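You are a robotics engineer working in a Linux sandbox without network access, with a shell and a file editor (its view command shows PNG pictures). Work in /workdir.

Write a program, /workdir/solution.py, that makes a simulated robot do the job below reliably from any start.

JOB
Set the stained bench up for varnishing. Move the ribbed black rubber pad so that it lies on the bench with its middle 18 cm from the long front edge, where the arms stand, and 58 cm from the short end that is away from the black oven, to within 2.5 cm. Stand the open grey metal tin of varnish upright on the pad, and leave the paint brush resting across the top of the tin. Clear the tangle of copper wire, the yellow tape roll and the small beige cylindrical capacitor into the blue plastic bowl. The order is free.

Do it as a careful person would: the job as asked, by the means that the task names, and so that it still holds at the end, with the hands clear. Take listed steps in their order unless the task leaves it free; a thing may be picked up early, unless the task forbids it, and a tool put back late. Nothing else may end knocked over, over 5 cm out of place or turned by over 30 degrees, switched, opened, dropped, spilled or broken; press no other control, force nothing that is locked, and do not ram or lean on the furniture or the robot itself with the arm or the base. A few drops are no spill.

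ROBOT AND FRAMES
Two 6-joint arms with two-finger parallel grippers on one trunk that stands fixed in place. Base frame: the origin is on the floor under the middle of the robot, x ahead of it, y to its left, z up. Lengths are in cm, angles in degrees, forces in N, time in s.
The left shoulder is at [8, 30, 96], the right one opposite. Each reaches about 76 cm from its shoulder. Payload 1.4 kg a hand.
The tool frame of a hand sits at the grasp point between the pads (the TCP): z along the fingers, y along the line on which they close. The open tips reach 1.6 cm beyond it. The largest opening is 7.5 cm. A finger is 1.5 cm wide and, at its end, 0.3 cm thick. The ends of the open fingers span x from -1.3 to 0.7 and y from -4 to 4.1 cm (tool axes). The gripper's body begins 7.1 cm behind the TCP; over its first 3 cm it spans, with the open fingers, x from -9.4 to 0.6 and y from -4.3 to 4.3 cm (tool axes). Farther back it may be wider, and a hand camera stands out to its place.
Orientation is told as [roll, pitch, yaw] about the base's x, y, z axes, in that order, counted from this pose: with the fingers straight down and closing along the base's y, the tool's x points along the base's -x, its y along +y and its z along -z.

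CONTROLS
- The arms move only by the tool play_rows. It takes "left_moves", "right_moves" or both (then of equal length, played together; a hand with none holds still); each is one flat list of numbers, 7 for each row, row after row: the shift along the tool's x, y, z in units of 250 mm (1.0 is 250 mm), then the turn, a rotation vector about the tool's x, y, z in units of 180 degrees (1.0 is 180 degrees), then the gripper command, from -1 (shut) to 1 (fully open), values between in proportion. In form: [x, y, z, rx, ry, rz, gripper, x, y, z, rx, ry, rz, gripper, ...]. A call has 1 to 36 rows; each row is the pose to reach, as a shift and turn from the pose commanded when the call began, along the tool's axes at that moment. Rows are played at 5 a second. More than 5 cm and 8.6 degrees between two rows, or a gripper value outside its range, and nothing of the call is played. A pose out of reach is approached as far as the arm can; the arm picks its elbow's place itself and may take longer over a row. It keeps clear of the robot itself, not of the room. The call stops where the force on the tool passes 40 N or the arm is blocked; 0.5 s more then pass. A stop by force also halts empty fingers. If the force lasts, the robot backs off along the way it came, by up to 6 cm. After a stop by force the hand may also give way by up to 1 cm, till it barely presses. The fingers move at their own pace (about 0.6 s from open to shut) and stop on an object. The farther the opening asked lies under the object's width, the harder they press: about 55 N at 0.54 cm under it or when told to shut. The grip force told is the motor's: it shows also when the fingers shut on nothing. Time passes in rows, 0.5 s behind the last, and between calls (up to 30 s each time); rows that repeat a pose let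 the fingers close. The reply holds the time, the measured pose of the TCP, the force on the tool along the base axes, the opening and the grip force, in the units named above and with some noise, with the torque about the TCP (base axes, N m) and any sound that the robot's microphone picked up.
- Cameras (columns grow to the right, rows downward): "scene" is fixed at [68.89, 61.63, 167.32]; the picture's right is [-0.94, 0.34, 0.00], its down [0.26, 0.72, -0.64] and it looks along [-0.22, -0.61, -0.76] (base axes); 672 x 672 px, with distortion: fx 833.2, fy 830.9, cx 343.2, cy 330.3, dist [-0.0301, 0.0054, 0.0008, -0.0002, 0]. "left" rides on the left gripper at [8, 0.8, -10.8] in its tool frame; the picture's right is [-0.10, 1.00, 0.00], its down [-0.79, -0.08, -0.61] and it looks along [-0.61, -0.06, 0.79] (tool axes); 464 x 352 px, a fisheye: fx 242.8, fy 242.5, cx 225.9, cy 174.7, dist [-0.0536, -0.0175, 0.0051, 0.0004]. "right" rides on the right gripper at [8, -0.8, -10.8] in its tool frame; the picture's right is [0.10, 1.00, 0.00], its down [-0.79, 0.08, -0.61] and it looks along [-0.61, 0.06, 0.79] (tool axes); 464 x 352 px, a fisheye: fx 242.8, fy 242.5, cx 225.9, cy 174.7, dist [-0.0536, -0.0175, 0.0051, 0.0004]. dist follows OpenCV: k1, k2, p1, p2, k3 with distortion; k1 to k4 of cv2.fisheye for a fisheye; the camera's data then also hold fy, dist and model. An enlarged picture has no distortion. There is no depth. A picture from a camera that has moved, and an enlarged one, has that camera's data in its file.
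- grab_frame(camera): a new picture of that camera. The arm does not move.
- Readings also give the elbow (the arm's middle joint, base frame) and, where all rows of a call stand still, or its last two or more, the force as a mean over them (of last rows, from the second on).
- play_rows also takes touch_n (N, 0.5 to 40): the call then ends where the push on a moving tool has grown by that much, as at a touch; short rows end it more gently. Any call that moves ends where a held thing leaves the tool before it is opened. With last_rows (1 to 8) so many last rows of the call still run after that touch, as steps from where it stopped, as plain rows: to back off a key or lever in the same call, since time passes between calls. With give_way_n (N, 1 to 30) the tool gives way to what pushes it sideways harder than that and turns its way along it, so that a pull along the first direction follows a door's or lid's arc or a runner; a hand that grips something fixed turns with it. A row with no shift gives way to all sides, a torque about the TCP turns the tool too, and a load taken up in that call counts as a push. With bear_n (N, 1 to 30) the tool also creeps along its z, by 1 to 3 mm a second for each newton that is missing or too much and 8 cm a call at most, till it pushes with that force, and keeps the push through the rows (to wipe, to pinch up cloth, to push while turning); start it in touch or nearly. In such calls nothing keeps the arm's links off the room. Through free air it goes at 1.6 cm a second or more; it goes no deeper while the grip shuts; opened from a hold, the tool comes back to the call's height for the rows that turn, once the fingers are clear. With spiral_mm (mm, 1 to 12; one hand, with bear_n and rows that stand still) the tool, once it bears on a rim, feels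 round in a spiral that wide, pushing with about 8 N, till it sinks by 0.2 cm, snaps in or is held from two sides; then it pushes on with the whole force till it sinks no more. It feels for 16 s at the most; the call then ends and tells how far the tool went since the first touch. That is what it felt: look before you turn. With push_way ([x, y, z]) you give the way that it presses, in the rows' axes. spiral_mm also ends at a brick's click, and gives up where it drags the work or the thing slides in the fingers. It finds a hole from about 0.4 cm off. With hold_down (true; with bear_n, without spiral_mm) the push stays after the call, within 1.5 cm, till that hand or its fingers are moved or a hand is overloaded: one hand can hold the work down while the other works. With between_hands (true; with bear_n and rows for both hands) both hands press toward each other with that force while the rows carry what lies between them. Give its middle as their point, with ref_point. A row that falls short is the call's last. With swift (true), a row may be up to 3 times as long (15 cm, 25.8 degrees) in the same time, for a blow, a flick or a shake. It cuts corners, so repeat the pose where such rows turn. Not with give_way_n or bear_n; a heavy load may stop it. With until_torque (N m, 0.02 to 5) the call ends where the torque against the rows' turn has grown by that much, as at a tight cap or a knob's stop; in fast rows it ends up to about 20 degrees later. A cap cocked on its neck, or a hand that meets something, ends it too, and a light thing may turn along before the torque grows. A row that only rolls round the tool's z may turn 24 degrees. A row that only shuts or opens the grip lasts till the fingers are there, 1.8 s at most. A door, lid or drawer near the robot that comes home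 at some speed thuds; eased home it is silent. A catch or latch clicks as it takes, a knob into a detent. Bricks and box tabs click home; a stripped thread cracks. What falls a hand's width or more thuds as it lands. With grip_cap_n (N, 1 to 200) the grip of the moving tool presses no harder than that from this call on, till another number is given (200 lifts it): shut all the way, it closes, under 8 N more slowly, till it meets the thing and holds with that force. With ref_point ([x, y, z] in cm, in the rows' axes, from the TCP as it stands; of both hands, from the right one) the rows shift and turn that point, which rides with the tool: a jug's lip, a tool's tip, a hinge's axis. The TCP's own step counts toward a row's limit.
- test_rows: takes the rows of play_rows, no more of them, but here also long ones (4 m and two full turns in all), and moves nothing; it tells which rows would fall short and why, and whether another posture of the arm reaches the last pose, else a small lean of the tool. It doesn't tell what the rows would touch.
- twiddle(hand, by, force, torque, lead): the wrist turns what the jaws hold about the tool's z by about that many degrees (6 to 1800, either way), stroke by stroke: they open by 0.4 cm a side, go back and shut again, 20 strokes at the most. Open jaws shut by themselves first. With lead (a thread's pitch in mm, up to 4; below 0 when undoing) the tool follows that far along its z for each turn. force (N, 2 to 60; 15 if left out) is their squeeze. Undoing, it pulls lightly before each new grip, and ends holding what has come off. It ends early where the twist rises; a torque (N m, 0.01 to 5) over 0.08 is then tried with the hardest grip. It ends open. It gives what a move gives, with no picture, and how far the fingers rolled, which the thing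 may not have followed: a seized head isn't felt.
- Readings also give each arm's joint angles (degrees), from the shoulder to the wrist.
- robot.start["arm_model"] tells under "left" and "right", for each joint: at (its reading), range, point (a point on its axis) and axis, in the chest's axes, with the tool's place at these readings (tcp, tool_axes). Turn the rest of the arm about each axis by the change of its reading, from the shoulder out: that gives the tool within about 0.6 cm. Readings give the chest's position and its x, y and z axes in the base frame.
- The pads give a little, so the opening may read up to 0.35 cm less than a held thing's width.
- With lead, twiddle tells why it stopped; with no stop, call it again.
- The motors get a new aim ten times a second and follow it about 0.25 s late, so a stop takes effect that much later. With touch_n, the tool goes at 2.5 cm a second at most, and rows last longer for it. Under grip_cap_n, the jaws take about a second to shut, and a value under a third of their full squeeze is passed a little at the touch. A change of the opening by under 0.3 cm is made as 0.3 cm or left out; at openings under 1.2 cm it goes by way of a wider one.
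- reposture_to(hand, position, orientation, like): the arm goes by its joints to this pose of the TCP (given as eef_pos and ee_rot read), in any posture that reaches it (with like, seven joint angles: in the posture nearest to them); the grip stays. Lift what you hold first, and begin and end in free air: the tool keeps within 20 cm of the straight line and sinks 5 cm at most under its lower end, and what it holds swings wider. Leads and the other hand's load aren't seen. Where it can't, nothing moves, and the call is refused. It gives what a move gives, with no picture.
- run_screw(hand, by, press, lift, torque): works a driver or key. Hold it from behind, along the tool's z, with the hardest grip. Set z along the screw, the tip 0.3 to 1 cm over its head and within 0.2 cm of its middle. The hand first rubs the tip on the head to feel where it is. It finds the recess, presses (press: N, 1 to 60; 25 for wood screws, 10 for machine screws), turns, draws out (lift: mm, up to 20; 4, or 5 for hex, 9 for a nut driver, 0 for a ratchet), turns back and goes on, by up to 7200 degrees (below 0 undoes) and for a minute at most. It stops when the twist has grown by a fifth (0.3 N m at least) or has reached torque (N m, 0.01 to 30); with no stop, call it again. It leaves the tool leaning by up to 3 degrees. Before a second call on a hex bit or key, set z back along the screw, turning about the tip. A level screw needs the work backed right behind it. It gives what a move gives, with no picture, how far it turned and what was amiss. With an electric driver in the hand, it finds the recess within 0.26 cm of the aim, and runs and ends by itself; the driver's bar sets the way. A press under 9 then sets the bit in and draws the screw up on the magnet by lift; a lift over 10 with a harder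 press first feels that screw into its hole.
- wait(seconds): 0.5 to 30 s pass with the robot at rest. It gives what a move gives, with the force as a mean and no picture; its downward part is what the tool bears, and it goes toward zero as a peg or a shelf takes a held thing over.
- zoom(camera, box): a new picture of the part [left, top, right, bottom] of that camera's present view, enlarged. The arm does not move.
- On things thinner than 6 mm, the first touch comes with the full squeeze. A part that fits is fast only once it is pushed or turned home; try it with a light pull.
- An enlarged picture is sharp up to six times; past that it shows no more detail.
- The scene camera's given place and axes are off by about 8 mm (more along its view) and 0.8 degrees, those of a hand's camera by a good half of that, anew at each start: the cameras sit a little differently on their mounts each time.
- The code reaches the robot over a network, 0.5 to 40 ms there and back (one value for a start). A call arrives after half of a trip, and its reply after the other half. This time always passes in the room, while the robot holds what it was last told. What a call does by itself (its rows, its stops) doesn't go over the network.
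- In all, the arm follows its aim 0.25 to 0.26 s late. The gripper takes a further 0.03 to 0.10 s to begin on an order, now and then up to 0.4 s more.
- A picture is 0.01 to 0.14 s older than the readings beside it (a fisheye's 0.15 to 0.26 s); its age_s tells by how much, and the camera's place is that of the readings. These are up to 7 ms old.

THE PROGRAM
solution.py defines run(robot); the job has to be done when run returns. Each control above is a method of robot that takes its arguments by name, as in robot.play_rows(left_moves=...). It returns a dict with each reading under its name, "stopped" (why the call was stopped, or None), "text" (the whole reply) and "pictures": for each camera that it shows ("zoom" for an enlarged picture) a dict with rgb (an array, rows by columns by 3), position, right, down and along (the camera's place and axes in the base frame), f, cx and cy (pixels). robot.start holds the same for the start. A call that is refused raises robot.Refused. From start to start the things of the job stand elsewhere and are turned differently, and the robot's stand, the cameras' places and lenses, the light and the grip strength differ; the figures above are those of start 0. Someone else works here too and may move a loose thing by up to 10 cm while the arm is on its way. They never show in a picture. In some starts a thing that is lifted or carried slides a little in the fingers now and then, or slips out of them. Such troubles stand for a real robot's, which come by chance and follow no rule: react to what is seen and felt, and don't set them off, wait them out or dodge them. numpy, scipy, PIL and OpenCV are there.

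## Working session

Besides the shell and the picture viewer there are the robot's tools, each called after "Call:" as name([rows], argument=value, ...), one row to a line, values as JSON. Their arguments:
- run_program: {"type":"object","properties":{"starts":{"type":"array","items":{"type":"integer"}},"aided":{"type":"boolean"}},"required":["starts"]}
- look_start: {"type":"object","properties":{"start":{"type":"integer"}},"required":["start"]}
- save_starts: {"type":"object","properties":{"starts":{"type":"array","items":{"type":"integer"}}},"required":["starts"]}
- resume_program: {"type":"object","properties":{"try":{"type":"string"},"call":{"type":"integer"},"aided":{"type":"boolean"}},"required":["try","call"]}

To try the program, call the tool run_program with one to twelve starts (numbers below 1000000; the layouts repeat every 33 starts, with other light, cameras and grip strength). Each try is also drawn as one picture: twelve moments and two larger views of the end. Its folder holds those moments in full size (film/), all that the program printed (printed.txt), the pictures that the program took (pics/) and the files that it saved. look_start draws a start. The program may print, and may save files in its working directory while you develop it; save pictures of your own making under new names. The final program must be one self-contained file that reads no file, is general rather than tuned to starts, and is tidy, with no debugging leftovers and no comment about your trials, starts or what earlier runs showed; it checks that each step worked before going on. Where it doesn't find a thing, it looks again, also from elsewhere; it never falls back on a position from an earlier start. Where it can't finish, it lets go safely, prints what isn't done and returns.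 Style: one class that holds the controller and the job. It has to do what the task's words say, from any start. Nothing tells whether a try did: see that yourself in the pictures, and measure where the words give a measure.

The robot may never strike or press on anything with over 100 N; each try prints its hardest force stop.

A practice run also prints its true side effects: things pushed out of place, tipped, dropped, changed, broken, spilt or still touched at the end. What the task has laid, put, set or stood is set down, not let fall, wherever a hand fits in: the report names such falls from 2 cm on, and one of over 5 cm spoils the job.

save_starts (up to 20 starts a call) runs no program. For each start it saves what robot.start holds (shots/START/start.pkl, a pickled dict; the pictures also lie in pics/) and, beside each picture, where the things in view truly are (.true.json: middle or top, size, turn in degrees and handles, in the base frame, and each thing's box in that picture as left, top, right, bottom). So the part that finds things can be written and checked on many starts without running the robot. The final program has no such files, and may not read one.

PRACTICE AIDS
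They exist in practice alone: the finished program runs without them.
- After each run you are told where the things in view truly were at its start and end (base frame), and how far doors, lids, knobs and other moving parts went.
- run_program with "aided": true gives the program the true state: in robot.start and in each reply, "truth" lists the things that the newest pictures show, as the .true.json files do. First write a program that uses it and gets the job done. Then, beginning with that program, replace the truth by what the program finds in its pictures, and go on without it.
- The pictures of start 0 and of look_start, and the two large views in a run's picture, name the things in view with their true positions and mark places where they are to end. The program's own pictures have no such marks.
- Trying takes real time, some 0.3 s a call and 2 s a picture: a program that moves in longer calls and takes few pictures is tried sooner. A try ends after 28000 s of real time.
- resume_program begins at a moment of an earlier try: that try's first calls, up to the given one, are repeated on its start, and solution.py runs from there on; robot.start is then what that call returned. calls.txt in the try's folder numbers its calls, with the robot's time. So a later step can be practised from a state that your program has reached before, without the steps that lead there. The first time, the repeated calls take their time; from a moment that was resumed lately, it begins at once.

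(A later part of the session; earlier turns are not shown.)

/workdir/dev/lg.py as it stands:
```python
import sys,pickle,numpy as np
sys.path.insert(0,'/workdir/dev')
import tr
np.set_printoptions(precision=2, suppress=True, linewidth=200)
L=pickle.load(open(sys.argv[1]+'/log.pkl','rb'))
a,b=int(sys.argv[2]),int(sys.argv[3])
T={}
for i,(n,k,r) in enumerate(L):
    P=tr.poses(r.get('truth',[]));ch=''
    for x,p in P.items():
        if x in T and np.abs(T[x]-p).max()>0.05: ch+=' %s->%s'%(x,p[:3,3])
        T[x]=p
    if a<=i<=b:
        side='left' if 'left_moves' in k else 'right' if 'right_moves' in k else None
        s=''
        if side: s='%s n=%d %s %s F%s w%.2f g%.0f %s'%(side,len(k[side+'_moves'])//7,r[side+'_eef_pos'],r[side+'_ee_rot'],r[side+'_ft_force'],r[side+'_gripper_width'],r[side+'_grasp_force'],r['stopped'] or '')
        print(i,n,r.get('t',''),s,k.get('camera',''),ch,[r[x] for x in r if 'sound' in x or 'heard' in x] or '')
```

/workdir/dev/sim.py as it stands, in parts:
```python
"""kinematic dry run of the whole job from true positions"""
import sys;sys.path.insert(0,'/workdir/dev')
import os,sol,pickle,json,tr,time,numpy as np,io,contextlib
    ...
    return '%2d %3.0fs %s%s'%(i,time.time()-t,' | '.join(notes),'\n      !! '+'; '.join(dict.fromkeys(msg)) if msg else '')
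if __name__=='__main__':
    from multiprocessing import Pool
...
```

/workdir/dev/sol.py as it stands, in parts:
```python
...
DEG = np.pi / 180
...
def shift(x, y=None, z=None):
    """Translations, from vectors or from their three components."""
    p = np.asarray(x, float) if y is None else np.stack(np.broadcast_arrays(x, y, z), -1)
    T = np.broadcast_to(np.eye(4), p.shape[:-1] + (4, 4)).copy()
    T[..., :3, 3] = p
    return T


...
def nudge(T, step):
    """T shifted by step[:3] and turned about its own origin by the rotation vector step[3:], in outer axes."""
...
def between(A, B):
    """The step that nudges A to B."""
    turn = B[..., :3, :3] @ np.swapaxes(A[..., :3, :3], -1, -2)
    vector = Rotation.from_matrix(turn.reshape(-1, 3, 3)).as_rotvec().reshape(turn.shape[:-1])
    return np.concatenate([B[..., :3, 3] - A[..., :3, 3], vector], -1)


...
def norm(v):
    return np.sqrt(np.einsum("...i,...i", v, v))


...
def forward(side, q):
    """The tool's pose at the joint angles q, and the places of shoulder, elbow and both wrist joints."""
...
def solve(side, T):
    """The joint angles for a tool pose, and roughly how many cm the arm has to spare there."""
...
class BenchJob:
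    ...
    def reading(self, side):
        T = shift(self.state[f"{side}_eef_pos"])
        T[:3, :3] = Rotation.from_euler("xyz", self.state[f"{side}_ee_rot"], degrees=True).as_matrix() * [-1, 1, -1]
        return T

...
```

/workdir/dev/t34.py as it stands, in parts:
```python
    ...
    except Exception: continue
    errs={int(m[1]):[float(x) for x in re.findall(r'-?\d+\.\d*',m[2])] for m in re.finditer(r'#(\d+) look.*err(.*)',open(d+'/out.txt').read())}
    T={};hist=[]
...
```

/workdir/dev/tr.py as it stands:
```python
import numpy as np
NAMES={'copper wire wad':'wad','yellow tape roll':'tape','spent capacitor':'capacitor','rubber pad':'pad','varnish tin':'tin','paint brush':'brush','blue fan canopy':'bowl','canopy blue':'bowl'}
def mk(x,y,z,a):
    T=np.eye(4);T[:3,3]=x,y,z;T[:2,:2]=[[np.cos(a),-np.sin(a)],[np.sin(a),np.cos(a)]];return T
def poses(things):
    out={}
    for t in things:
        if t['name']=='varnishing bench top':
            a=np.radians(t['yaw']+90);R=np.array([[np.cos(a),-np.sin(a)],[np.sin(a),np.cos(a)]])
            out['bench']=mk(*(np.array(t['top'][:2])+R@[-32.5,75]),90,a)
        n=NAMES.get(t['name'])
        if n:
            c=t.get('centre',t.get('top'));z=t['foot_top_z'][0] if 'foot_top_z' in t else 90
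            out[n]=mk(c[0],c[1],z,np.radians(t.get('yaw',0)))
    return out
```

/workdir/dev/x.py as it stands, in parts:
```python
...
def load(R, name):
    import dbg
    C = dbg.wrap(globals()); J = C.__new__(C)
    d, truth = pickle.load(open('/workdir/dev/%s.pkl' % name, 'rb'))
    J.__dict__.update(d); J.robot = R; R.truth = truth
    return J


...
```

Call:
run_program(starts=[12,14,30,32,2,3], aided=true)

```text
start 12: the program ran to its end; ended at 555 s after 346 calls; force stops 0; side effects: none; picture: runs/023_start12/film.png
truly, at the start (base frame, cm): copper wire wad middle [46.1, -0.8, 90.5], turned 84.0 degrees; canopy blue top [74.3, -19.4, 90.4], turned -95.0 degrees; yellow tape roll middle [54.2, 5.5, 90.9], turned 101.0 degrees; spent capacitor middle [43.9, 4.0, 92.7], turned -5.0 degrees; rubber pad middle [79.8, 14.0, 90.7], turned 180.0 degrees; varnishing bench top top [72.3, -10.0, 90.0], turned -90.0 degrees; varnish tin middle [60.2, 23.5, 93.7], turned 17.0 degrees; paint brush middle [67.1, 35.6, 90.8], turned 10.0 degrees; left varnishing bench drawer middle [59.6, 22.9, 77.8], slid to 0.0 (shut 0.0, open 41.5); cotton rag middle [56.7, 50.2, 90.1], its own corners [[68.0, 41.3, 90.1], [65.8, 60.9, 90.1], [46.1, 58.8, 90.1], [48.3, 39.2, 90.1]], 100% lying open; right varnishing bench drawer middle [59.6, -42.9, 77.8], slid to 0.0 (shut 0.0, open 41.5); drying oven door middle [58.8, -52.1, 114.4], turned to -0.0 degrees (shut 0.0, open 88.0)
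truly, at the end (base frame, cm): yellow tape roll middle [76.1, -20.8, 92.2], turned -131.0 degrees; spent capacitor middle [72.4, -19.1, 91.8], turned 62.0 degrees; rubber pad middle [58.2, 6.7, 90.7], turned 176.0 degrees; varnishing bench top top [72.3, -10.0, 90.0], turned -90.0 degrees; varnish tin middle [58.1, 6.6, 95.1], turned 15.0 degrees; paint brush middle [56.6, 6.6, 99.6], turned -10.0 degrees
truly, parts that move: left varnishing bench drawer slides from 0 (shut) to 415 (open) mm: 0 at the start, 0 to 0 on the way, 0 at the end; right varnishing bench drawer slides from 0 (shut) to 415 (open) mm: 0 at the start, 0 to 0 on the way, 0 at the end; drying oven door turns from 0 (shut) to 88 (open) degrees: -0 at the start, -0 to -0 on the way, -0 at the end
The bench is set up for varnishing.
cpu 97 calls 347

start 14: the program ran to its end; ended at 458 s after 294 calls; force stops 0; side effects: none; picture: runs/023_start14/film.png
truly, at the start (base frame, cm): copper wire wad middle [43.7, -2.5, 90.5], turned -108.0 degrees; canopy blue top [64.7, 4.2, 90.4], turned 179.0 degrees; yellow tape roll middle [42.4, 13.5, 90.9], turned -131.0 degrees; spent capacitor middle [48.7, 23.5, 92.7], turned -146.0 degrees; rubber pad middle [72.9, 18.7, 90.7], turned 180.0 degrees; varnishing bench top top [62.3, 0.0, 90.0], turned -90.0 degrees; varnish tin middle [59.0, 29.0, 93.7], turned -72.0 degrees; paint brush middle [59.7, 49.1, 90.8], turned -88.0 degrees; drying oven door middle [48.8, -42.1, 114.4], turned to -0.0 degrees (shut 0.0, open 88.0); left varnishing bench drawer middle [49.6, 32.9, 77.8], slid to 0.0 (shut 0.0, open 41.5); drying oven timer dial middle [47.3, -69.1, 106.6], turned to 0.0 degrees (shut 0.0, open 270.0);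 cotton rag middle [46.7, 60.2, 90.1], its own corners [[58.0, 51.3, 90.1], [55.8, 70.9, 90.1], [36.1, 68.8, 90.1], [38.3, 49.2, 90.1]], 100% lying open; drying oven temperature dial middle [47.3, -69.1, 124.0], turned to -0.0 degrees (shut 0.0, open 270.0); right varnishing bench drawer middle [49.6, -32.9, 77.8], slid to 0.0 (shut 0.0, open 41.5); blue fan canopy middle [64.7, 4.2, 94.0], turned 179.0 degrees
truly, at the end (base frame, cm): copper wire wad middle [66.6, 0.3, 91.6], turned 41.0 degrees; canopy blue top [64.4, 4.3, 90.4], turned 179.0 degrees; yellow tape roll middle [67.4, 4.2, 91.3], turned -174.0 degrees; spent capacitor middle [64.0, 3.8, 91.8], turned 174.0 degrees; rubber pad middle [47.9, 17.1, 90.7], turned 179.0 degrees; varnishing bench top top [62.3, 0.0, 90.0], turned -90.0 degrees; varnish tin middle [47.8, 16.7, 95.1], turned -77.0 degrees; paint brush middle [48.1, 18.5, 99.6], turned -131.0 degrees
truly, parts that move: drying oven door turns from 0 (shut) to 88 (open) degrees: -0 at the start, -0 to -0 on the way, -0 at the end; left varnishing bench drawer slides from 0 (shut) to 415 (open) mm: 0 at the start, 0 to 0 on the way, 0 at the end; drying oven timer dial turns from 0 (shut) to 270 (open) degrees: 0 at the start, 0 to 0 on the way, 0 at the end; drying oven temperature dial turns from 0 (shut) to 270 (open) degrees: -0 at the start, -0 to -0 on the way, -0 at the end; right varnishing bench drawer slides from 0 (shut) to 415 (open) mm: 0 at the start, 0 to 0 on the way, 0 at the end
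The bench is set up for varnishing.
cpu 110 calls 295

start 30: the program ran to its end; ended at 607 s after 332 calls; force stops 0; side effects: none; picture: runs/023_start30/film.png
truly, at the start (base frame, cm): copper wire wad middle [51.8, 4.7, 90.5], turned 110.0 degrees; canopy blue top [62.1, -11.2, 90.4], turned -171.0 degrees; yellow tape roll middle [37.8, 10.1, 90.9], turned 38.0 degrees; spent capacitor middle [38.0, 16.4, 92.7], turned 16.0 degrees; rubber pad middle [81.1, 10.3, 90.7], turned 180.0 degrees; varnishing bench top top [67.3, -5.0, 90.0], turned -90.0 degrees; varnish tin middle [57.3, 22.0, 93.7], turned -71.0 degrees; paint brush middle [57.1, 44.5, 90.9], turned -125.0 degrees; left varnishing bench drawer middle [54.6, 27.9, 77.8], slid to 0.0 (shut 0.0, open 41.5); right varnishing bench drawer middle [54.6, -37.9, 77.8], slid to 0.0 (shut 0.0, open 41.5); cotton rag middle [51.7, 55.2, 90.1], its own corners [[63.0, 46.3, 90.1], [60.8, 65.9, 90.1], [41.1, 63.8, 90.1], [43.3, 44.2, 90.1]], 100% lying open; blue fan canopy middle [62.1, -11.2, 94.0], turned -171.0 degrees; drying oven door middle [53.8, -47.1, 114.4], turned to -0.0 degrees (shut 0.0, open 88.0)
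truly, at the end (base frame, cm): copper wire wad middle [63.8, -9.9, 90.9], turned 34.0 degrees; canopy blue top [62.1, -11.2, 90.4], turned -171.0 degrees; yellow tape roll middle [65.3, -10.0, 92.1], turned 1.0 degrees; spent capacitor middle [61.6, -8.7, 93.1], turned -11.0 degrees; rubber pad middle [81.1, 10.3, 90.7], turned 180.0 degrees; varnishing bench top top [67.3, -5.0, 90.0], turned -90.0 degrees; varnish tin middle [62.5, 33.3, 93.7], turned -68.0 degrees; paint brush middle [57.1, 44.5, 90.9], turned -125.0 degrees
truly, parts that move: left varnishing bench drawer slides from 0 (shut) to 415 (open) mm: 0 at the start, 0 to 0 on the way, 0 at the end; right varnishing bench drawer slides from 0 (shut) to 415 (open) mm: 0 at the start, 0 to 0 on the way, 0 at the end; drying oven door turns from 0 (shut) to 88 (open) degrees: -0 at the start, -0 to -0 on the way, -0 at the end; drying oven timer dial turns from 0 (shut) to 270 (open) degrees: 0 at the start, 0 to 0 on the way, 0 at the end
#178 Setback: the pad is out of reach
#207 Setback: the pad is out of reach
#252 Setback: the pad is out of reach
#318 Setback: the left arm stopped: stopped in row 1 (left hand): the arm was blocked; the commanded pose is nNot done: the pad is not in its place.
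Not done: the tin is not in its place.
Not done: the brush is not in its place.
cpu 139 calls 333

start 32: the program ran to its end; ended at 721 s after 340 calls; force stops 0; side effects: none; picture: runs/023_start32/film.png
truly, at the start (base frame, cm): copper wire wad middle [34.1, 4.1, 90.5], turned 4.0 degrees; canopy blue top [51.8, 6.3, 90.4], turned 31.0 degrees; yellow tape roll middle [37.0, 27.4, 90.9], turned 172.0 degrees; spent capacitor middle [33.1, 22.2, 92.7], turned -97.0 degrees; rubber pad middle [70.8, 12.1, 90.7], turned 180.0 degrees; varnishing bench top top [62.3, 10.0, 90.0], turned -90.0 degrees; varnish tin middle [68.3, 39.1, 93.7], turned 61.0 degrees; paint brush middle [38.7, 39.6, 90.8], turned 10.0 degrees; drying oven timer dial middle [47.3, -59.1, 106.6], turned to 0.0 degrees (shut 0.0, open 270.0); drying oven door middle [48.8, -32.1, 114.4], turned to -0.0 degrees (shut 0.0, open 88.0); blue fan canopy middle [51.8, 6.3, 94.0], turned 31.0 degrees; left varnishing bench drawer middle [49.6, 42.9, 77.8], slid to 0.0 (shut 0.0, open 41.5); right varnishing bench drawer middle [49.6, -22.9, 77.8], slid to 0.0 (shut 0.0, open 41.5)
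truly, at the end (base frame, cm): copper wire wad middle [54.5, 7.5, 90.9], turned -102.0 degrees; canopy blue top [51.8, 6.3, 90.4], turned 31.0 degrees; yellow tape roll middle [53.3, 4.2, 91.3], turned 163.0 degrees; spent capacitor middle [50.5, 7.0, 93.1], turned 171.0 degrees; rubber pad middle [63.8, 13.5, 90.7], turned -176.0 degrees; varnishing bench top top [62.3, 10.0, 90.0], turned -90.0 degrees; varnish tin middle [68.3, 39.1, 93.7], turned 61.0 degrees; paint brush middle [38.7, 39.6, 90.8], turned 10.0 degrees; drying oven timer dial middle [47.3, -59.1, 106.6], turned to 0.0 degrees (shut 0.0, open 270.0)
truly, parts that move: drying oven timer dial turns from 0 (shut) to 270 (open) degrees: 0 at the start, 0 to 0 on the way, 0 at the end; drying oven door turns from 0 (shut) to 88 (open) degrees: -0 at the start, -0 to -0 on the way, -0 at the end; left varnishing bench drawer slides from 0 (shut) to 415 (open) mm: 0 at the start, 0 to 0 on the way, 0 at the end; right varnishing bench drawer slides from 0 (shut) to 415 (open) mm: 0 at the start, 0 to 0 on the way, 0 at the end
#110 Setback: the capacitor is not where it was
#143 Setback: the capacitor is not where it was
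#245 Setback: the pad is lost from sight
#276 Setback: the pad is lost from sight
#301 Setback: the pad is lost from sight
...
Not done: the tin is not in its place.
Not done: the brush is not in its place.
cpu 298 calls 341

start 2: the program ran to its end; ended at 307 s after 184 calls; force stops 0; side effects: none; picture: runs/023_start2/film.png
truly, at the start (base frame, cm): copper wire wad middle [52.2, -4.7, 90.5], turned 101.0 degrees; canopy blue top [47.6, -23.9, 90.4], turned 114.0 degrees; yellow tape roll middle [36.6, -10.3, 90.9], turned 175.0 degrees; spent capacitor middle [39.6, 9.5, 92.7], turned -132.0 degrees; rubber pad middle [79.5, 5.2, 90.7], turned 180.0 degrees; varnishing bench top top [67.3, -15.0, 90.0], turned -90.0 degrees; varnish tin middle [50.4, 6.0, 93.7], turned -96.0 degrees; paint brush middle [46.2, 33.3, 90.8], turned -150.0 degrees; blue fan canopy middle [47.6, -23.9, 94.0], turned 114.0 degrees; cotton rag middle [51.7, 45.2, 90.1], its own corners [[63.0, 36.3, 90.1], [60.8, 55.9, 90.1], [41.1, 53.8, 90.1], [43.3, 34.2, 90.1]], 100% lying open; left varnishing bench drawer middle [54.6, 17.9, 77.8], slid to 0.0 (shut 0.0, open 41.5); right varnishing bench drawer middle [54.6, -47.9, 77.8], slid to 0.0 (shut 0.0, open 41.5)
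truly, at the end (base frame, cm): yellow tape roll middle [50.5, -23.5, 91.3], turned 55.0 degrees; spent capacitor middle [47.3, -27.1, 93.1], turned -124.0 degrees; rubber pad middle [87.3, -0.8, 90.7], turned -179.0 degrees; varnishing bench top top [67.3, -15.0, 90.0], turned -90.0 degrees; varnish tin middle [50.4, 6.0, 93.7], turned -96.0 degrees; paint brush middle [46.2, 33.3, 90.8], turned -150.0 degrees
truly, parts that move: left varnishing bench drawer slides from 0 (shut) to 415 (open) mm: 0 at the start, 0 to 0 on the way, 0 at the end; right varnishing bench drawer slides from 0 (shut) to 415 (open) mm: 0 at the start, 0 to 0 on the way, 0 at the end; drying oven door turns from 0 (shut) to 88 (open) degrees: -0 at the start, -0 to -0 on the way, -0 at the end
#134 Setback: the pad is out of reach
#151 Setback: the pad is out of reach
#164 Setback: the pad is out of reach
#174 Setback: the pad is out of reach
Not done: the pad is not in its place.
Not done: the tin is not in its place.
Not done: the brush is not in its place.
cpu 94 calls 185

start 3: the program ran to its end; ended at 552 s after 355 calls; force stops 0; side effects: none; picture: runs/023_start3/film.png
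truly, at the start (base frame, cm): copper wire wad middle [41.4, -16.3, 90.5], turned -146.0 degrees; canopy blue top [73.1, -26.5, 90.4], turned 140.0 degrees; yellow tape roll middle [45.8, -9.5, 90.9], turned -93.0 degrees; spent capacitor middle [47.9, -14.8, 92.7], turned 89.0 degrees; rubber pad middle [58.9, -9.6, 90.7], turned 180.0 degrees; varnishing bench top top [67.3, -25.0, 90.0], turned -90.0 degrees; varnish tin middle [69.3, 13.5, 93.7], turned 81.0 degrees; paint brush middle [49.2, 20.5, 90.8], turned -68.0 degrees; cotton rag middle [51.7, 35.2, 90.1], its own corners [[63.0, 26.3, 90.1], [60.8, 45.9, 90.1], [41.1, 43.8, 90.1], [43.3, 24.2, 90.1]], 100% lying open; left varnishing bench drawer middle [54.6, 7.9, 77.8], slid to 0.0 (shut 0.0, open 41.5); right varnishing bench drawer middle [54.6, -57.9, 77.8], slid to 0.0 (shut 0.0, open 41.5); blue fan canopy middle [73.1, -26.5, 94.0], turned 140.0 degrees
truly, at the end (base frame, cm): spent capacitor middle [72.4, -29.3, 91.8], turned 80.0 degrees; rubber pad middle [53.7, -8.4, 90.7], turned 180.0 degrees; varnish tin middle [54.0, -8.5, 95.1], turned 52.0 degrees; paint brush middle [52.6, -8.8, 99.6], turned 17.0 degrees
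truly, parts that move: left varnishing bench drawer slides from 0 (shut) to 415 (open) mm: 0 at the start, 0 to 0 on the way, 0 at the end; right varnishing bench drawer slides from 0 (shut) to 415 (open) mm: 0 at the start, 0 to 0 on the way, 0 at the end; drying oven door turns from 0 (shut) to 88 (open) degrees: -0 at the start, -0 to -0 on the way, -0 at the end
#228 Setback: the left arm stopped: row 1 (row 1: the arm can't take that pose from this posture; short by 0.0The bench is set up for varnishing.
cpu 112 calls 356
```

```bash
cd /workdir && grep -v "settle\|PLAN.*  [0-9.]*s$" runs/023_start32/out.txt | cut -c1-150 | sed -n '/#10[0-9]/,$p' | grep -v "^   \(bowl\|tape\|tin\|brush\|wad\) \|goal err" | head -100
```

```text
#101 PLAN capacitor bowl () 3.4 left at [-0.2   0.17  4.11] lean 19 q [-16.   0. 114.  52.   5.  25.] spare 10.9 7.2s
#105 look left cam [ 25.  30. 109.] 58/58  err [ 0.06 -0.93  0.71] [-4.06 -3.35  1.79]
#105 track capacitor 0.04 -0.00 terr [ 0.48 -0.39  0.  ]
#109 look left cam [ 25.  31. 105.] 54/55  err [ 0.1  -0.94  0.71] [-4.04 -3.38  1.86]
#109 track capacitor None -0.05 terr [ 0.48 -0.39  0.  ]
#110 track capacitor None -0.34 terr [ 0.48 -0.39  0.  ]
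#110 Setback: the capacitor is not where it was
#113 INSPECT
#123 search capacitor 0.10 capacitor [33.49 21.8  90.  ] 2.0s
#127 look left cam [ 50.  11. 118.] 52/53  err [-0.88 -0.57  0.59] [-5.19 -1.11  1.19]
#127 in bowl {'wad', 'tape'}
#130 look left cam [ 42.  49. 126.] 50/50  err [-0.6  -0.61 -0.14] [-3.45 -5.85  0.47]
#130 search capacitor 0.07 capacitor [33.54 21.76 90.  ] 3.8s
#133 look left cam [ 38.  26. 123.] 105/105  err [-0.74 -0.99  0.15] [-5.21 -2.31  1.5 ]
#133 search brush 0.14 brush [38.48 38.79 90.  ] 4.5s
#133 search capacitor 0.06 capacitor [33.53 21.76 90.  ] 5.4s
#136 look left cam [ 42.  48. 121.] 94/94  err [-0.36 -0.75  0.13] [-3.38 -5.47  1.09]
#136 search brush 0.13 brush [38.49 38.8  90.  ] 5.6s
#136 search capacitor 0.06 capacitor [33.53 21.76 90.  ] 7.2s
#139 look left cam [ 43.  36. 120.] 48/48  err [-0.4  -0.28  1.  ] [-4.   -3.04  1.41]
#139 search brush 0.13 brush [38.49 38.8  90.  ] 7.2s
#139 search capacitor 0.06 capacitor [33.53 21.76 90.  ] 8.5s
   pad [-0.21 -0.33  0.  ] 360
   capacitor [ 0.43 -0.44  0.  ] 
#139 PLAN capacitor bowl () 4.1 left at [-0.06  0.31  4.11] lean 22 q [-13.   4. 110.  61.  17.  67.] spare 8.1 13.0s
#143 look left cam [ 33.  35. 108.] 53/55  err [ 0.18 -0.62  0.65] [-3.84 -3.2   2.51]
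#143 track capacitor None -0.05 terr [ 0.43 -0.44  0.  ]
#143 Setback: the capacitor is not where it was
#146 INSPECT
#156 search brush 0.15 brush [38.46 38.81 90.  ] 1.5s
#156 search capacitor 0.09 capacitor [33.54 21.76 90.  ] 2.0s
#159 look left cam [ 38.  32. 122.] 79/80  err [-0.2   0.52  1.15] [-1.43 -4.65  2.01]
#159 search brush 0.12 brush [38.46 38.8  90.  ] 3.0s
#159 search capacitor 0.09 capacitor [33.53 21.75 90.  ] 3.7s
#162 look left cam [ 43.  11. 119.] 28/28  err [-0.37  0.81  1.22] [-3.04 -2.04  1.24]
#162 search brush 0.11 brush [38.46 38.82 90.  ] 4.1s
#162 search capacitor 0.13 capacitor [33.54 21.76 90.  ] 4.9s
#165 look left cam [ 41.  29. 119.] 114/114  err [-0.38  0.7   1.31] [-2.09 -3.4   1.49]
#165 search brush 0.12 brush [38.48 38.8  90.  ] 5.6s
#165 search capacitor 0.08 capacitor [33.54 21.77 90.  ] 6.9s
#168 look left cam [ 42.  46. 123.] 42/44  err [-0.52 -0.58 -0.42] [-3.57 -5.6   1.73]
#168 search brush 0.11 brush [38.45 38.79 90.  ] 7.0s
#168 search capacitor 0.08 capacitor [33.54 21.77 90.  ] 9.2s
   pad [-0.24 -0.29  0.  ] 360
   capacitor [ 0.44 -0.43  0.  ] 
#168 PLAN capacitor bowl () 4.2 right at [-0.12 -0.67  3.98] lean 43 q [ 60.  40.  67.  27. -14. -14.] spare 5.5 13.0s
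#173 look right cam [ 32.   5. 103.] 58/58  err [ 1.4  -1.08 -1.57] [-4.52  0.16 -0.32]
#173 track capacitor 0.06 0.09 terr [ 0.5  -0.42  0.  ]
#178 look right cam [ 32.   7. 100.] 59/60  err [ 1.45 -1.14 -1.57] [-4.53 -0.04 -0.38]
#178 track capacitor None -0.02 terr [ 0.5  -0.42  0.  ]
#179 track capacitor 0.05 0.04 terr [ 0.45 -0.43  0.  ]
#185 place 4.1 [52.61  7.97 96.27] lean 48 tilt 9 low 93.4 room 2.4
#190 look right cam [ 38.  -3. 110.] 19/19  err [ 0.79 -0.41 -1.53] [-3.71  1.75 -0.05]
#191 track bowl 0.05 0.13 terr [ 0.1  -0.12  0.  ]
#197 STROKE ('pad',) 5.7 (array([ 2.89, -0.81]), 'lean 44 spare 1.8')
#202 look left cam [ 55.   9. 106.] 40/42  err [-0.94  0.47  1.43] [-3.34 -2.83  0.87]
#202 track pad 0.07 0.26 terr [-0.2  -0.24  0.  ]
#209 look left cam [ 52.   8. 103.] 12/12  err [-0.76  0.18  1.56] [-3.4  -2.66  0.53]
#209 track pad 0.49 0.01 terr [-0.17 -0.3   0.  ]
#209 STROKE ('pad',) 3.7 (array([ 1.42, -0.49]), 'lean 42 spare 2.0')
#213 look left cam [ 56.   7. 104.] 34/36  err [-0.88  0.42  1.48] [-3.42 -2.6   0.84]
#213 track pad 0.29 0.28 terr [-0.28 -0.23  0.  ]
#220 look left cam [ 53.   8. 103.] 14/14  err [-0.72  0.11  1.57] [-3.49 -2.64  0.63]
#220 track pad 0.16 0.03 terr [-0.15 -0.27  0.  ]
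#220 STROKE ('pad',) 3.3 (array([ 1.91, -0.59]), 'lean 40 spare 2.8')
#224 look left cam [ 55.   8. 105.] 37/38  err [-0.82  0.23  1.55] [-3.51 -2.68  0.63]
#224 track pad 0.17 0.24 terr [-0.19 -0.27  0.  ]
#234 look left cam [ 51.   8. 104.] 33/35  err [-0.65  0.09  1.53] [-3.44 -2.8   0.74]
#234 track pad 0.45 0.01 terr [-0.25 -0.36  0.  ]
#234 STROKE ('pad',) 3.3 (array([ 1.41, -0.52]), 'lean 40 spare 3.5')
#238 look left cam [ 54.   8. 105.] 35/35  err [-0.74  0.34  1.58] [-3.62 -2.6   0.78]
#238 track pad 0.22 0.29 terr [-0.22 -0.32  0.  ]
#245 look left cam [ 51.   8. 103.] 27/27  err [-0.61  0.19  1.57] [-3.48 -2.85  0.87]
#245 track pad None -0.14 terr [-0.18 -0.24  0.  ]
#245 Setback: the pad is lost from sight
#249 INSPECT
#263 look left cam [ 48.  12. 117.] 15/15  err [-1.38 -0.57  0.86] [-5.16 -2.42 -0.02]
#263 in bowl {'wad', 'capacitor', 'tape'}
   pad [-0.12 -0.29  0.  ] 1
   capacitor cleared
#263 STROKE ('pad',) 4.4 (array([ 0.47, -0.16]), 'lean 40 spare 2.7')
#268 look left cam [ 55.   8. 105.] 33/34  err [-0.84  0.14  1.47] [-3.42 -2.83  0.62]
#268 track pad 0.15 0.28 terr [-0.23 -0.31  0.  ]
#276 look left cam [ 51.   9. 103.] 22/22  err [-0.6   0.11  1.55] [-3.53 -2.82  0.76]
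#276 track pad None -0.21 terr [-0.29 -0.24  0.  ]
#276 Setback: the pad is lost from sight
#280 INSPECT
#290 search brush 0.14 brush [38.49 38.8  90.  ] 1.5s
   pad [-0.16 -0.31  0.  ] 0
   capacitor cleared
#290 STROKE ('pad',) 4.1 (array([-0.94,  0.33]), 'lean 40 spare 2.9')
#294 look left cam [ 55.   8. 104.] 29/29  err [-0.74  0.36  1.53] [-3.49 -2.62  0.85]
#294 track pad 0.16 0.22 terr [-0.05 -0.32  0.  ]
#301 look left cam [ 51.   8. 103.] 26/27  err [-0.59  0.16  1.55] [-3.38 -2.83  0.95]
#301 track pad None -0.29 terr [ 0.08 -0.25  0.  ]
#301 Setback: the pad is lost from sight
#305 INSPECT
#315 search brush 0.14 brush [38.46 38.83 90.  ] 1.6s
   pad [-0.08 -0.31  0.  ] 359
   capacitor cleared
```

```bash
cd /workdir && grep -v "PLAN.*  [0-9.]*s$" runs/023_start30/out.txt | cut -c1-230 | sed -n '/#16[0-9]/,$p' | grep -v "^   \(bowl\|tape\|tin\|brush\|wad\|capa.*\) \|goal err\|search\|INSPECT" | head -70; python dev/lg.py runs/023_start30 310 333 | cut -c1-250; grep -B6 -A3 Setback runs/023_start3/out.txt | cut -c1-300
```

```text
310 play_rows 579.6 left n=2 [74.36, 11.9, 95.0] [55.2, -4.2, -114.1] F[3.1, -0.7, 2.3] w0.00 g42    
311 wait 580.7    
312 grab_frame   left  
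313 play_rows 588.8 left n=32 [75.62, 12.29, 94.52] [-56.3, -0.5, 84.8] F[9.8, -2.9, 2.3] w0.00 g42    
314 play_rows 589.7 left n=2 [75.65, 12.26, 94.47] [-56.4, -0.5, 84.8] F[3.2, -1.6, 2.2] w0.00 g42    
315 wait 590.7    
316 grab_frame   left  
317 play_rows 593.2 left n=7 [76.47, 12.33, 89.74] [-53.6, -0.2, 85.3] F[10.1, -2.7, -0.8] w0.00 g42    
318 play_rows 594.5 left n=1 [76.78, 12.38, 91.09] [-55.1, 0.3, 85.1] F[6.3, -1.1, 0.9] w0.00 g42 stopped in row 1 (left hand): the arm was blocked; the commanded pose is now the measured one   
319 play_rows 596.3 left n=4 [76.95, 12.37, 91.87] [-56.5, 0.4, 85.1] F[-2.0, 0.2, 0.3] w2.01 g0    
320 play_rows 599.3 left n=12 [73.06, 12.98, 102.76] [-61.9, 1.4, 85.2] F[-13.4, 3.3, -1.4] w2.01 g0    
321 play_rows 600.9 left n=2 [72.66, 13.21, 100.06] [-58.0, 0.9, 85.8] F[-15.3, 2.9, -2.1] w7.51 g0    
322 play_rows 606.0 left n=22 [6.05, 48.65, 107.07] [-0.7, -28.8, 90.7] F[1.7, -1.1, -3.4] w7.51 g0    
323 zoom   scene  
324 zoom   scene  
325 zoom   scene  
326 zoom   scene  
327 zoom   scene  
328 zoom   scene  
329 zoom   scene  
330 zoom   scene  
331 zoom   scene  
332 grab_frame   scene  
#212 place 1.2 [ 52.93  -8.78 100.01] lean 43 tilt 0 low 99.2 room 1.0
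#218 look left cam [ 40.   6. 106.] 23/23  err [ 0.19  0.63 -1.42] [ 3.03  2.99 -0.23]
#219 fit_held None [0. 0. 0.] [0. 0. 0.]
#219 track tin 1.39 0.29 terr [-0.03 -0.68  0.  ]
     settle [ 0.22 -0.59 -0.07] -> [-0.04  0.14 -0.13] 0.3 deg 3 trim [ 0.1  -0.37  0.16] F [4.7, -3.5, 2.8] w 2.21
     settle [-0.31  0.4  -0.32] -> [-0.09  0.16 -0.3 ] 1.0 deg 3 trim [-0.63  0.56 -0.7 ] F [7.7, -6.1, 4.3] w 2.21
#228 Setback: the left arm stopped: row 1 (row 1: the arm can't take that pose from this posture; short by 0.0 cm and 3.0 degrees)
#232 look left cam [ 38.   5. 107.] 23/23  err [ 0.14  0.49 -1.47] [ 3.27  2.96 -0.28]
#232 track brush 0.21 0.23 terr [-0.56 -0.03  0.3 ]
#232 INSPECT
```

```bash
cd /workdir && grep -v "PLAN.*  [0-9.]*s$" runs/023_start30/out.txt | cut -c1-200 | awk '/^#1[5-9][0-9]/{f=1} f' | grep -v "^   \(bowl\|tape\|tin\|brush\|wad\|capa.*\) \|goal err\|search\|INSPECT" | head -80; python dev/lg.py runs/023_start3 224 230 | cut -c1-200; python - <<'E'
import pickle
L=pickle.load(open('/workdir/runs/023_start3/log.pkl','rb'));r=L[228][2];print(L[228][1]);print(r['left_joint angles'], [ (k,r[k]) for k in r if 'reach' in k])
E
```

```text
#154 look left cam [ 44.  22. 103.] 65/67  err [-0.06 -0.41  1.32] [ 0.88 -7.11 -0.31]
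#154 fit_held 0 [0. 0. 0.] [0. 0. 0.]
#154 place 2.4 [59.44 30.67 93.65] lean 39 tilt 0 low 90.0 room 4.3
#157 look left cam [ 45.  31. 103.] 51/54  err [-0.02 -0.1   1.47] [ 1.94 -7.01 -0.51]
#158 fit_held 0 [0. 0. 0.] [0. 0. 0.]
     settle [ 0.64 -0.04 -0.56] -> [-0.06  0.01  0.17] 0.1 deg 3 trim [ 0.8  -0.02  0.85] F [-3.2, 0.1, -2.6] w 0.51
     settle [-0.2   0.1  -0.34] -> [-0.19 -0.04 -0.37] 0.6 deg 3 trim [ 0.29 -0.02 -0.08] F [4.1, 0.3, 2.6] w 0.51
#170 look left cam [ 44.  30. 106.] 71/73  err [-0.01  0.06  1.49] [ 1.85 -6.94 -0.18]
#170 track tin 0.25 0.25 terr [0.42 0.03 0.  ]
#170 STROKE ('pad',) 14.2 (array([ 5.03, -2.52]), 'lean 60 spare 1.5')
#174 look left cam [ 63.   6. 102.] 98/104  err [-2.1  -0.28  2.15] [ 0.11 -6.44  0.44]
#174 track pad 0.08 0.30 terr [ 0.28 -0.01  0.  ]
#174 STROKE ('pad',) 19.1 (array([ 5.8 , -1.52]), 'lean 62 spare 0.9')
#178 look left cam [ 63.   6. 100.] 98/105  err [-2.7  -0.15  2.12] [-0.17 -6.43  0.38]
#178 track pad 0.34 0.28 terr [ 0.57 -0.    0.  ]
#178 STROKE ('pad',) inf None
#178 STROKE ('pad', {'tin', 'brush'}) inf None
#178 Setback: the pad is out of reach
#196 look right cam [ 56. -15. 123.] 104/104  err [ 0.52 -0.12 -1.03] [-3.65  1.75  1.21]
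#202 look left cam [ 45.   2. 124.] 53/53  err [-2.67 -1.1   2.11] [-4.14 -4.88 -0.19]
#202 in bowl {'capacitor', 'tape'}
   pad [0.31 0.01 0.  ] 360
#202 STROKE ('pad',) 21.4 (array([ 5.51, -2.66]), 'lean 62 spare 0.7')
#207 look left cam [64.  5. 99.] 103/106  err [-3.2  -0.4   2.18] [-0.34 -6.46  0.13]
#207 track pad 0.24 0.28 terr [0.12 0.04 0.  ]
#207 STROKE ('pad',) inf None
#207 STROKE ('pad', {'tin', 'brush'}) inf None
#207 Setback: the pad is out of reach
#225 look right cam [ 52. -11. 120.] 112/115  err [ 0.62 -0.09 -0.84] [-4.09  1.92  1.31]
#231 look left cam [ 58.   7. 113.] 56/59  err [-1.93 -0.9   1.98] [-2.64 -5.95 -0.05]
#231 in bowl {'capacitor', 'tape'}
   pad [0.27 0.06 0.  ] 359
#231 STROKE ('pad',) 18.7 (array([ 5.55, -2.58]), 'lean 62 spare 1.1')
#235 look left cam [ 63.   6. 100.] 113/120  err [-2.44 -0.54  2.19] [-0.03 -6.52  0.16]
#235 track pad 0.22 0.25 terr [0.2  0.01 0.  ]
     settle [0.24 0.1  1.33] -> [-0.    0.05 -0.12] 0.5 deg 3 trim [-0.05  0.21 -0.18] F [-6.9, 1.0, -0.3] w 0.0
#244 look left cam [ 60.   8. 100.] 112/116  err [-1.51 -0.55  2.39] [ 0.1  -6.46  0.2 ]
#244 track pad 0.93 0.27 terr [ 0.08 -0.03  0.  ]
#244 STROKE ('pad',) 17.6 (array([ 5.8 , -1.52]), 'lean 60 spare 1.1')
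#248 look left cam [63.  6. 99.] 107/115  err [-2.07 -0.31  2.11] [ 0.01 -6.45  0.31]
#248 track pad 0.50 0.27 terr [0.56 0.03 0.  ]
#248 STROKE ('pad',) 22.4 (array([ 5.8 , -1.53]), 'lean 62 spare 0.6')
#252 look left cam [ 63.   6. 100.] 104/112  err [-2.66 -0.15  2.11] [-0.1  -6.47  0.37]
#252 track pad 0.07 0.28 terr [0.5  0.01 0.  ]
#252 STROKE ('pad',) inf None
#252 STROKE ('pad', {'tin', 'brush'}) inf None
#252 Setback: the pad is out of reach
#270 look right cam [ 54. -16. 122.] 97/101  err [ 0.34 -0.   -0.73] [-3.25  2.22  1.75]
#270 in bowl {'capacitor', 'tape', 'wad'}
   pad [ 0.3 -0.   0. ] 360
#270 STROKE ('pad',) inf None
#270 STROKE ('pad', {'tin', 'brush'}) 24.1 (array([ 5.52, -2.64]), 'lean 62 spare 0.3')
#270 PLAN tin bench () 3.1 left at [-0.88 -4.26  7.12] lean 45 q [-2. 41. 62. 39.  6.  6.] spare 4.5 0.7s
#276 look left cam [ 46.  30. 106.] 61/63  err [-0.18 -0.1   1.69] [ 1.29 -7.02  0.23]
#276 track tin 0.23 0.28 terr [0.18 0.03 0.  ]
     settle [-0.09 -0.21  0.04] -> [-0.09 -0.21  0.04] 0.9 deg 0 trim [0.  0.  0.3] F [5.5, -0.5, 2.5] w 3.6
#279 look left cam [ 45.  30. 103.] 38/40  err [-0.07 -0.05  1.7 ] [ 1.26 -6.87  0.11]
#279 track tin 0.22 0.25 terr [ 0.4  -0.02  0.  ]
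     settle [ 0.01 -0.34 -0.77] -> [-0.05  0.   -0.05] 0.4 deg 1 trim [ 0.01 -0.3  -0.39] F [7.5, 0.3, 3.1] w 3.6
     settle [ 0.01  0.08 -0.36] -> [ 0.   -0.02  0.15] 0.3 deg 5 trim [ 0.06 -0.16 -0.06] F [0.5, 0.4, -0.6] w 3.6
     settle [0.64 0.05 1.82] -> [-0.05  0.05 -0.1 ] 0.0 deg 2 trim [ 0.69 -0.01  2.08] F [1.1, -0.8, -3.9] w 0.51
#293 look left cam [ 46.  29. 102.] 36/38  err [-0.18 -0.12  1.69] [ 1.04 -6.66  0.02]
#293 fit_held 0 [0. 0. 0.] [0. 0. 0.]
#293 place 1.7 [62.46 33.65 93.65] lean 45 tilt 0 low 90.0 room 5.9
#296 look left cam [ 48.  32. 103.] 35/37  err [-0.27 -0.21  1.71] [ 1.43 -6.65 -0.25]
#297 fit_held 0 [0. 0. 0.] [0. 0. 0.]
     settle [ 0.72  0.15 -0.6 ] -> [0.03 0.03 0.17] 0.2 deg 2 trim [0.76 0.23 0.69] F [-13.3, -1.4, -5.4] w 0.51
     settle [-0.05  0.01 -0.55] -> [-0.43 -0.02 -0.44] 1.2 deg 3 trim [-0.06  0.22 -0.63] F [-9.1, -0.6, -2.3] w 0.51
#308 look left cam [ 47.  32. 104.] 42/45  err [-0.1  -0.21  1.59] [ 1.68 -6.65 -0.22]
#308 track tin 0.42 0.26 terr [ 0.35 -0.02  0.  ]
#308 STROKE ('pad',) 15.2 (array([ 5.38, -0.13]), 'lean 60 spare 1.4')
#312 look left cam [ 67.  22. 102.] 84/85  err [-2.27 -0.38  2.28] [-0.94 -6.08  0.27]
#312 track pad 0.07 0.29 terr [0.25 0.04 0.  ]
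#312 STROKE ('pad',) 21.6 (array([ 5.82, -1.47]), 'lean 62 spare 0.8')
#316 look left cam [ 63.   5. 101.] 110/114  err [-2.8  -0.5   2.13] [-0.2  -6.49  0.13]
#316 track pad 0.07 0.27 terr [0.18 0.03 0.  ]
#318 Setback: the left arm stopped: stopped in row 1 (left hand): the arm was blocked; the commanded pose is now the measured one
   pad [0.33 0.   0.  ] 360
Not done: the pad is not in its place.
Not done: the tin is not in its place.
224 play_rows 397.4 left n=8 [49.35, -7.71, 102.04] [-0.6, -48.1, -42.8] F[3.8, -3.3, 2.2] w2.21 g53    brush->[52.8 -9.4 98.7] 
225 play_rows 398.2 left n=1 [49.3, -7.66, 102.03] [-0.4, -48.5, -42.9] F[-0.5, 1.8, 0.7] w2.21 g54    brush->[52.8 -9.4 98.6] 
226 play_rows 398.9 left n=1 [49.27, -7.61, 102.05] [-0.4, -48.4, -42.9] F[5.6, -4.2, 3.2] w2.21 g54    
227 play_rows 399.7 left n=1 [49.13, -7.47, 102.02] [-0.4, -48.2, -42.9] F[7.7, -6.1, 4.3] w2.21 g54    brush->[52.6 -9.3 98.6] 
228 play_rows 401.3 left n=4 [49.21, -7.46, 102.03] [-0.4, -48.3, -42.8] F[0.0, -0.3, 0.6] w2.72 g0    
229 play_rows 402.6 left n=4 [49.19, -7.44, 101.92] [-0.4, -48.2, -42.8] F[2.3, -1.7, 2.6] w3.81 g0    
230 play_rows 405.1 left n=10 [46.67, -5.14, 106.27] [-0.5, -47.2, -42.7] F[0.3, -0.9, -1.9] w3.81 g0    
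{'left_moves': [1.1368683772161603e-15, -8.526512829121202e-16, -8.526512829121202e-16, -6.4088671269006424e-18, -1.9799660607282645e-17, 1.68328915282825e-17, -0.2684444444444445, 1.1368683772161603e-15, -8.526512829121202e-16, -8.526512829121202e-16, -6.4088671269006424e-18, -1.9799660607282645e-17, 1.68328915282825e-17, -0.12622222222222235, 1.1368683772161603e-15, -8.526512829121202e-16, -8.526512829121202e-16, -6.4088671269006424e-18, -1.9799660607282645e-17, 1.68328915282825e-17, 0.016000000000000014, 1.1368683772161603e-15, -8.526512829121202e-16, -8.526512829121202e-16, -6.4088671269006424e-18, -1.9799660607282645e-17, 1.68328915282825e-17, 0.016000000000000014]}
[40.4, 35.2, 0.0, 60.0, 36.5, 87.8, -1.6] [('left hand out of reach, approached as far as the arm can', "row 1 (row 1: the arm can't take that pose from this posture; short by 0.0 cm and 3.0 degrees)")]
```

```bash
cd /workdir && cat > dev/t36.py <<'E'
import sys,re,pickle,glob;sys.path.insert(0,'/workdir/dev')
from sol import *
np.set_printoptions(precision=1,suppress=True,linewidth=200)
def data(ds,side):
    out=[]
    for d in ds:
        L=pickle.load(open(d+'/log.pkl','rb'))
        for m in re.finditer(r'#(\d+) look %s cam.*\] (\d+)/\d+ +err(.*)'%side,open(d+'/out.txt').read()):
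            i=int(m[1])
            if i<34 or int(m[2])<25: continue
            e=np.array([float(x) for x in re.findall(r'-?\d+\.\d*',m[3])])*np.repeat([1,DEG],3);r=L[i-1][2]
            T=shift(r[side+'_eef_pos']);T[:3,:3]=Rotation.from_euler("xyz",r[side+'_ee_rot'],degrees=True).as_matrix()*[-1,1,-1]
            out.append((i,T,e,r[side+'_grasp_force'],r[side+'_joint angles']))
    return out
if __name__=='__main__':
  for d in sys.argv[1:]:
    side='left';D=data([d],side);T=np.array([x[1] for x in D]);E=np.array([x[2] for x in D]);q=solve(side,T)[0];W=np.repeat([1,1/DEG/2],3)
    def res(x,tool): return ((between(forward(side,q)[0],forward(side,q+x[:6]*DEG)[0]@nudge(np.eye(4),np.r_[x[9:12],x[12:15]*DEG]*tool))+np.r_[x[6:9],0,0,0]-E)*W)
    for tool in (0,1):
        x=least_squares(lambda x:np.r_[res(x,tool).ravel(),x*0.02],np.zeros(15)).x;print(d,x,res(x,tool).std(0),(E*W).std(0))
    if len(sys.argv)==2:
        for (i,T,e,g,j),r in zip(D,res(x,1)): print(i,np.delete(j,2),'%.1f'%solve(side,T)[1],e*np.repeat([1,1/DEG],3),r)
E
python dev/t36.py runs/023_start30; python dev/t36.py runs/023_start{12,14,32,3}
```

```text
runs/023_start30 [-1.1  4.2 -5.5 -5.3 -1.7  0.2 -4.2  0.8  0.9  0.   0.   0.   0.   0.   0. ] [0.3 0.3 0.1 0.1 0.2 0.1] [1.2 0.3 0.3 0.7 0.3 0.1]
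runs/023_start30 [-1.1  4.  -4.4 -6.1 -1.6  0.1 -3.7  0.8  0.7 -0.1 -0.2 -0.7 -0.1 -0.3  0.1] [0.3 0.2 0.1 0.  0.1 0.1] [1.2 0.3 0.3 0.7 0.3 0.1]
140 [  8.1  34.8  52.3  64.7 108.4  22.6] 2.9 [-0.1 -0.4  1.3  0.7 -7.3 -0.2] [ 0.  -0.3  0.2  0.   0.2 -0.1]
143 [  7.9  34.   59.9  58.3 106.2  23.2] 4.1 [-0.1 -0.5  1.4  0.6 -7.2 -0.5] [ 0.  -0.1  0.1  0.   0.2  0.1]
154 [  7.   36.1  60.5  55.8 105.4  22.7] 4.2 [-0.1 -0.4  1.3  0.9 -7.1 -0.3] [-0.  -0.1  0.1 -0.   0.1 -0. ]
157 [ -3.6  36.7  58.   54.6 100.   13.5] 3.8 [-0.  -0.1  1.5  1.9 -7.  -0.5] [0.  0.2 0.1 0.  0.2 0.1]
170 [-3.  35.5 53.8 59.5 99.3 15. ] 3.1 [-0.   0.1  1.5  1.9 -6.9 -0.2] [-0.   0.1  0.1  0.   0.1 -0.1]
174 [11.3 62.6 39.2 24.6 94.5 96.2] 1.3 [-2.1 -0.3  2.1  0.1 -6.4  0.4] [-0.  -0.1 -0.  -0.1 -0.1 -0. ]
178 [11.7 67.8 33.6 23.8 95.1 94.7] 0.8 [-2.7 -0.1  2.1 -0.2 -6.4  0.4] [ 0.3 -0.2 -0.1 -0.  -0.1  0. ]
202 [ 48.   34.9  46.6  47.7 110.5 -98.8] 2.1 [-2.7 -1.1  2.1 -4.1 -4.9 -0.2] [-0.4 -0.3  0.  -0.  -0.1  0. ]
207 [ 13.8  67.5  34.7  22.2 108.3  96.8] 0.9 [-3.2 -0.4  2.2 -0.3 -6.5  0.1] [ 0.7 -0.2 -0.  -0.1 -0.   0.2]
231 [  32.9   46.9   40.8   49.1   79.1 -100. ] 1.4 [-1.9 -0.9  2.  -2.6 -6.  -0.1] [-0.1 -0.1 -0.  -0.  -0.1 -0.1]
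235 [11.1 64.6 38.8 20.8 96.4 91.7] 1.2 [-2.4 -0.5  2.2 -0.  -6.5  0.2] [ 0.2  0.1 -0.1 -0.1 -0.   0.1]
244 [10.1 52.9 62.3 10.9 94.  93.8] 4.6 [-1.5 -0.6  2.4  0.1 -6.5  0.2] [-0.3  0.2 -0.1 -0.  -0.1  0.1]
248 [11.8 65.6 39.1 23.7 95.  94.6] 1.3 [-2.1 -0.3  2.1  0.  -6.5  0.3] [-0.1 -0.1 -0.1 -0.1 -0.1  0. ]
252 [11.8 67.7 34.3 23.1 95.2 94.5] 0.8 [-2.7 -0.1  2.1 -0.1 -6.5  0.4] [ 0.3 -0.2 -0.  -0.1 -0.   0. ]
276 [ 1.4 34.1 55.9 51.  83.9 -5.8] 3.4 [-0.2 -0.1  1.7  1.3 -7.   0.2] [-0.2  0.1  0.1 -0.1  0.1 -0.2]
279 [ 1.5 31.2 68.5 43.2 83.3 -5.3] 5.7 [-0.1 -0.1  1.7  1.3 -6.9  0.1] [-0.2  0.1  0.1 -0.  -0.  -0.1]
293 [ 2.  33.3 67.3 41.5 83.4 -4.8] 5.5 [-0.2 -0.1  1.7  1.  -6.7  0. ] [-0.1  0.1  0.1  0.  -0.1 -0.1]
296 [-1.4 37.6 58.1 45.  81.2 -7.4] 3.8 [-0.3 -0.2  1.7  1.4 -6.7 -0.2] [-0.2  0.4  0.   0.  -0.1  0.1]
308 [-2.2 37.1 56.1 50.8 81.1 -7.8] 3.5 [-0.1 -0.2  1.6  1.7 -6.7 -0.2] [-0.2  0.4  0.  -0.  -0.1  0. ]
312 [ 16.3  62.5  39.3  23.4  81.3 -91. ] 1.3 [-2.3 -0.4  2.3 -0.9 -6.1  0.3] [-0.2 -0.  -0.5 -0.1 -0.3 -0.2]
316 [12.2 66.5 34.4 23.  96.1 93.5] 0.8 [-2.8 -0.5  2.1 -0.2 -6.5  0.1] [ 0.4  0.1 -0.  -0.  -0.   0.2]
runs/023_start12 [ 0.1  0.3 -0.9  2.1 -2.4  4.7  0.1 -0.5 -0.3  0.   0.   0.   0.   0.   0. ] [0.1 0.1 0.1 0.2 0.2 0.2] [0.3 0.2 0.1 0.4 0.4 0.2]
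runs/023_start12 [ 0.1  0.3 -0.8  2.5 -2.5  2.4  0.4 -0.5 -0.4 -0.   0.2 -0.2 -0.1 -0.7  2.4] [0.1 0.1 0.1 0.1 0.1 0.1] [0.3 0.2 0.1 0.4 0.4 0.2]
runs/023_start14 [-0.5 -0.3  0.9 -1.7 -0.5 -4.9 -0.2 -0.2  0.4  0.   0.   0.   0.   0.   0. ] [0.1 0.1 0.1 0.2 0.1 0.1] [0.3 0.1 0.1 0.6 0.6 0.3]
runs/023_start14 [-0.4 -0.   0.5 -1.5 -0.6 -2.4 -0.2 -0.2  0.2  0.  -0.2 -0.2  0.2 -0.1 -2.4] [0.1 0.1 0.1 0.2 0.1 0.1] [0.3 0.1 0.1 0.6 0.6 0.3]
runs/023_start32 [ 1.2  0.9 -2.1 -2.6  2.9 -1.5 -2.  -0.1 -0.   0.   0.   0.   0.   0.   0. ] [0.3 0.4 0.1 0.2 0.2 0.1] [0.4 0.6 0.6 0.4 0.5 0.3]
runs/023_start32 [ 1.2 -0.1 -1.  -2.8  3.1 -0.8 -1.2 -0.3 -1.1 -0.1  0.  -1.1 -0.3 -0.5 -0.8] [0.1 0.1 0.1 0.1 0.1 0.1] [0.4 0.6 0.6 0.4 0.5 0.3]
runs/023_start3 [ 0.5 -0.2  0.   3.9  0.7  0.3  1.4 -0.5 -0.4  0.   0.   0.   0.   0.   0. ] [0.  0.1 0.1 0.  0.1 0. ] [0.  0.1 0.1 0.1 0.1 0. ]
runs/023_start3 [ 1.1  0.8 -0.7  2.   2.  -0.1 -0.4 -1.1  1.3  1.4  0.9  1.1  0.9  1.7 -0.2] [0.  0.1 0.  0.  0.  0. ] [0.  0.1 0.1 0.1 0.1 0. ]
```

```bash
cd /workdir && cat > dev/t37.py <<'E'
import sys,glob,pickle;sys.path.insert(0,'/workdir/dev')
import tr,numpy as np
np.set_printoptions(precision=1,suppress=True)
for d in sorted(sum([glob.glob('runs/%s*'%a) for a in sys.argv[1:]],[])):
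    try: L=pickle.load(open(d+'/log.pkl','rb'))
    except Exception: continue
    T={};seen={};out=[];grip=-9
    for i,(n,k,r) in enumerate(L):
        if max(r.get('left_grasp_force',0),r.get('right_grasp_force',0))>3: grip=i
        for x,p in tr.poses(r.get('truth',[])).items():
            if x in T and np.linalg.norm((T[x]-p)[:2,3])>2 and abs(p[2,3]-90)<.3 and abs(T[x][2,3]-90)<.3:
                dist=min(np.linalg.norm(np.array(r[s+'_eef_pos'])-T[x][:3,3]) for s in('left','right')) if 'left_eef_pos' in r else -1
                if grip<seen[x] or dist>14: out.append('#%d-%d %s %s->%s (%.0f, hand %.0f)'%(seen[x],i,x,T[x][:2,3],p[:2,3],np.linalg.norm((T[x]-p)[:2,3]),dist))
            T[x]=p;seen[x]=i
    print(d[5:],len(L),'; '.join(out))
E
python dev/t37.py 01[3-9] 02 | cut -c1-220
```

```text
013_start2 34 
014_start2 28 
015_start2 28 
016_start2 41 
017_start2 40 
019_start2 92 
020_start12 539 
020_start2 439 
020_start30 278 #75-76 capacitor [38.  16.4]->[43.1 13.5] (6, hand 12)
020_start7 11 
021_start12 484 
021_start14 283 
021_start23 233 
021_start30 265 #164-165 pad [81.1 10.3]->[82.1 17. ] (7, hand 9)
021_start5 302 #33-34 wad [42.2  1.3]->[44.4 -5.3] (7, hand 8)
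021_start7 409 #131-132 pad [ 79.2 -20.3]->[ 75.  -20.7] (4, hand 8)
023_start12 347 
023_start14 295 
023_start2 185 #130-131 pad [79.5  5.2]->[87.3 -0.8] (10, hand 9)
023_start3 356 
023_start30 333 #37-38 wad [51.8  4.7]->[49.  -3.7] (9, hand 7)
023_start32 341 #72-73 tape [37.  27.4]->[41.1 20.5] (8, hand 5)
```

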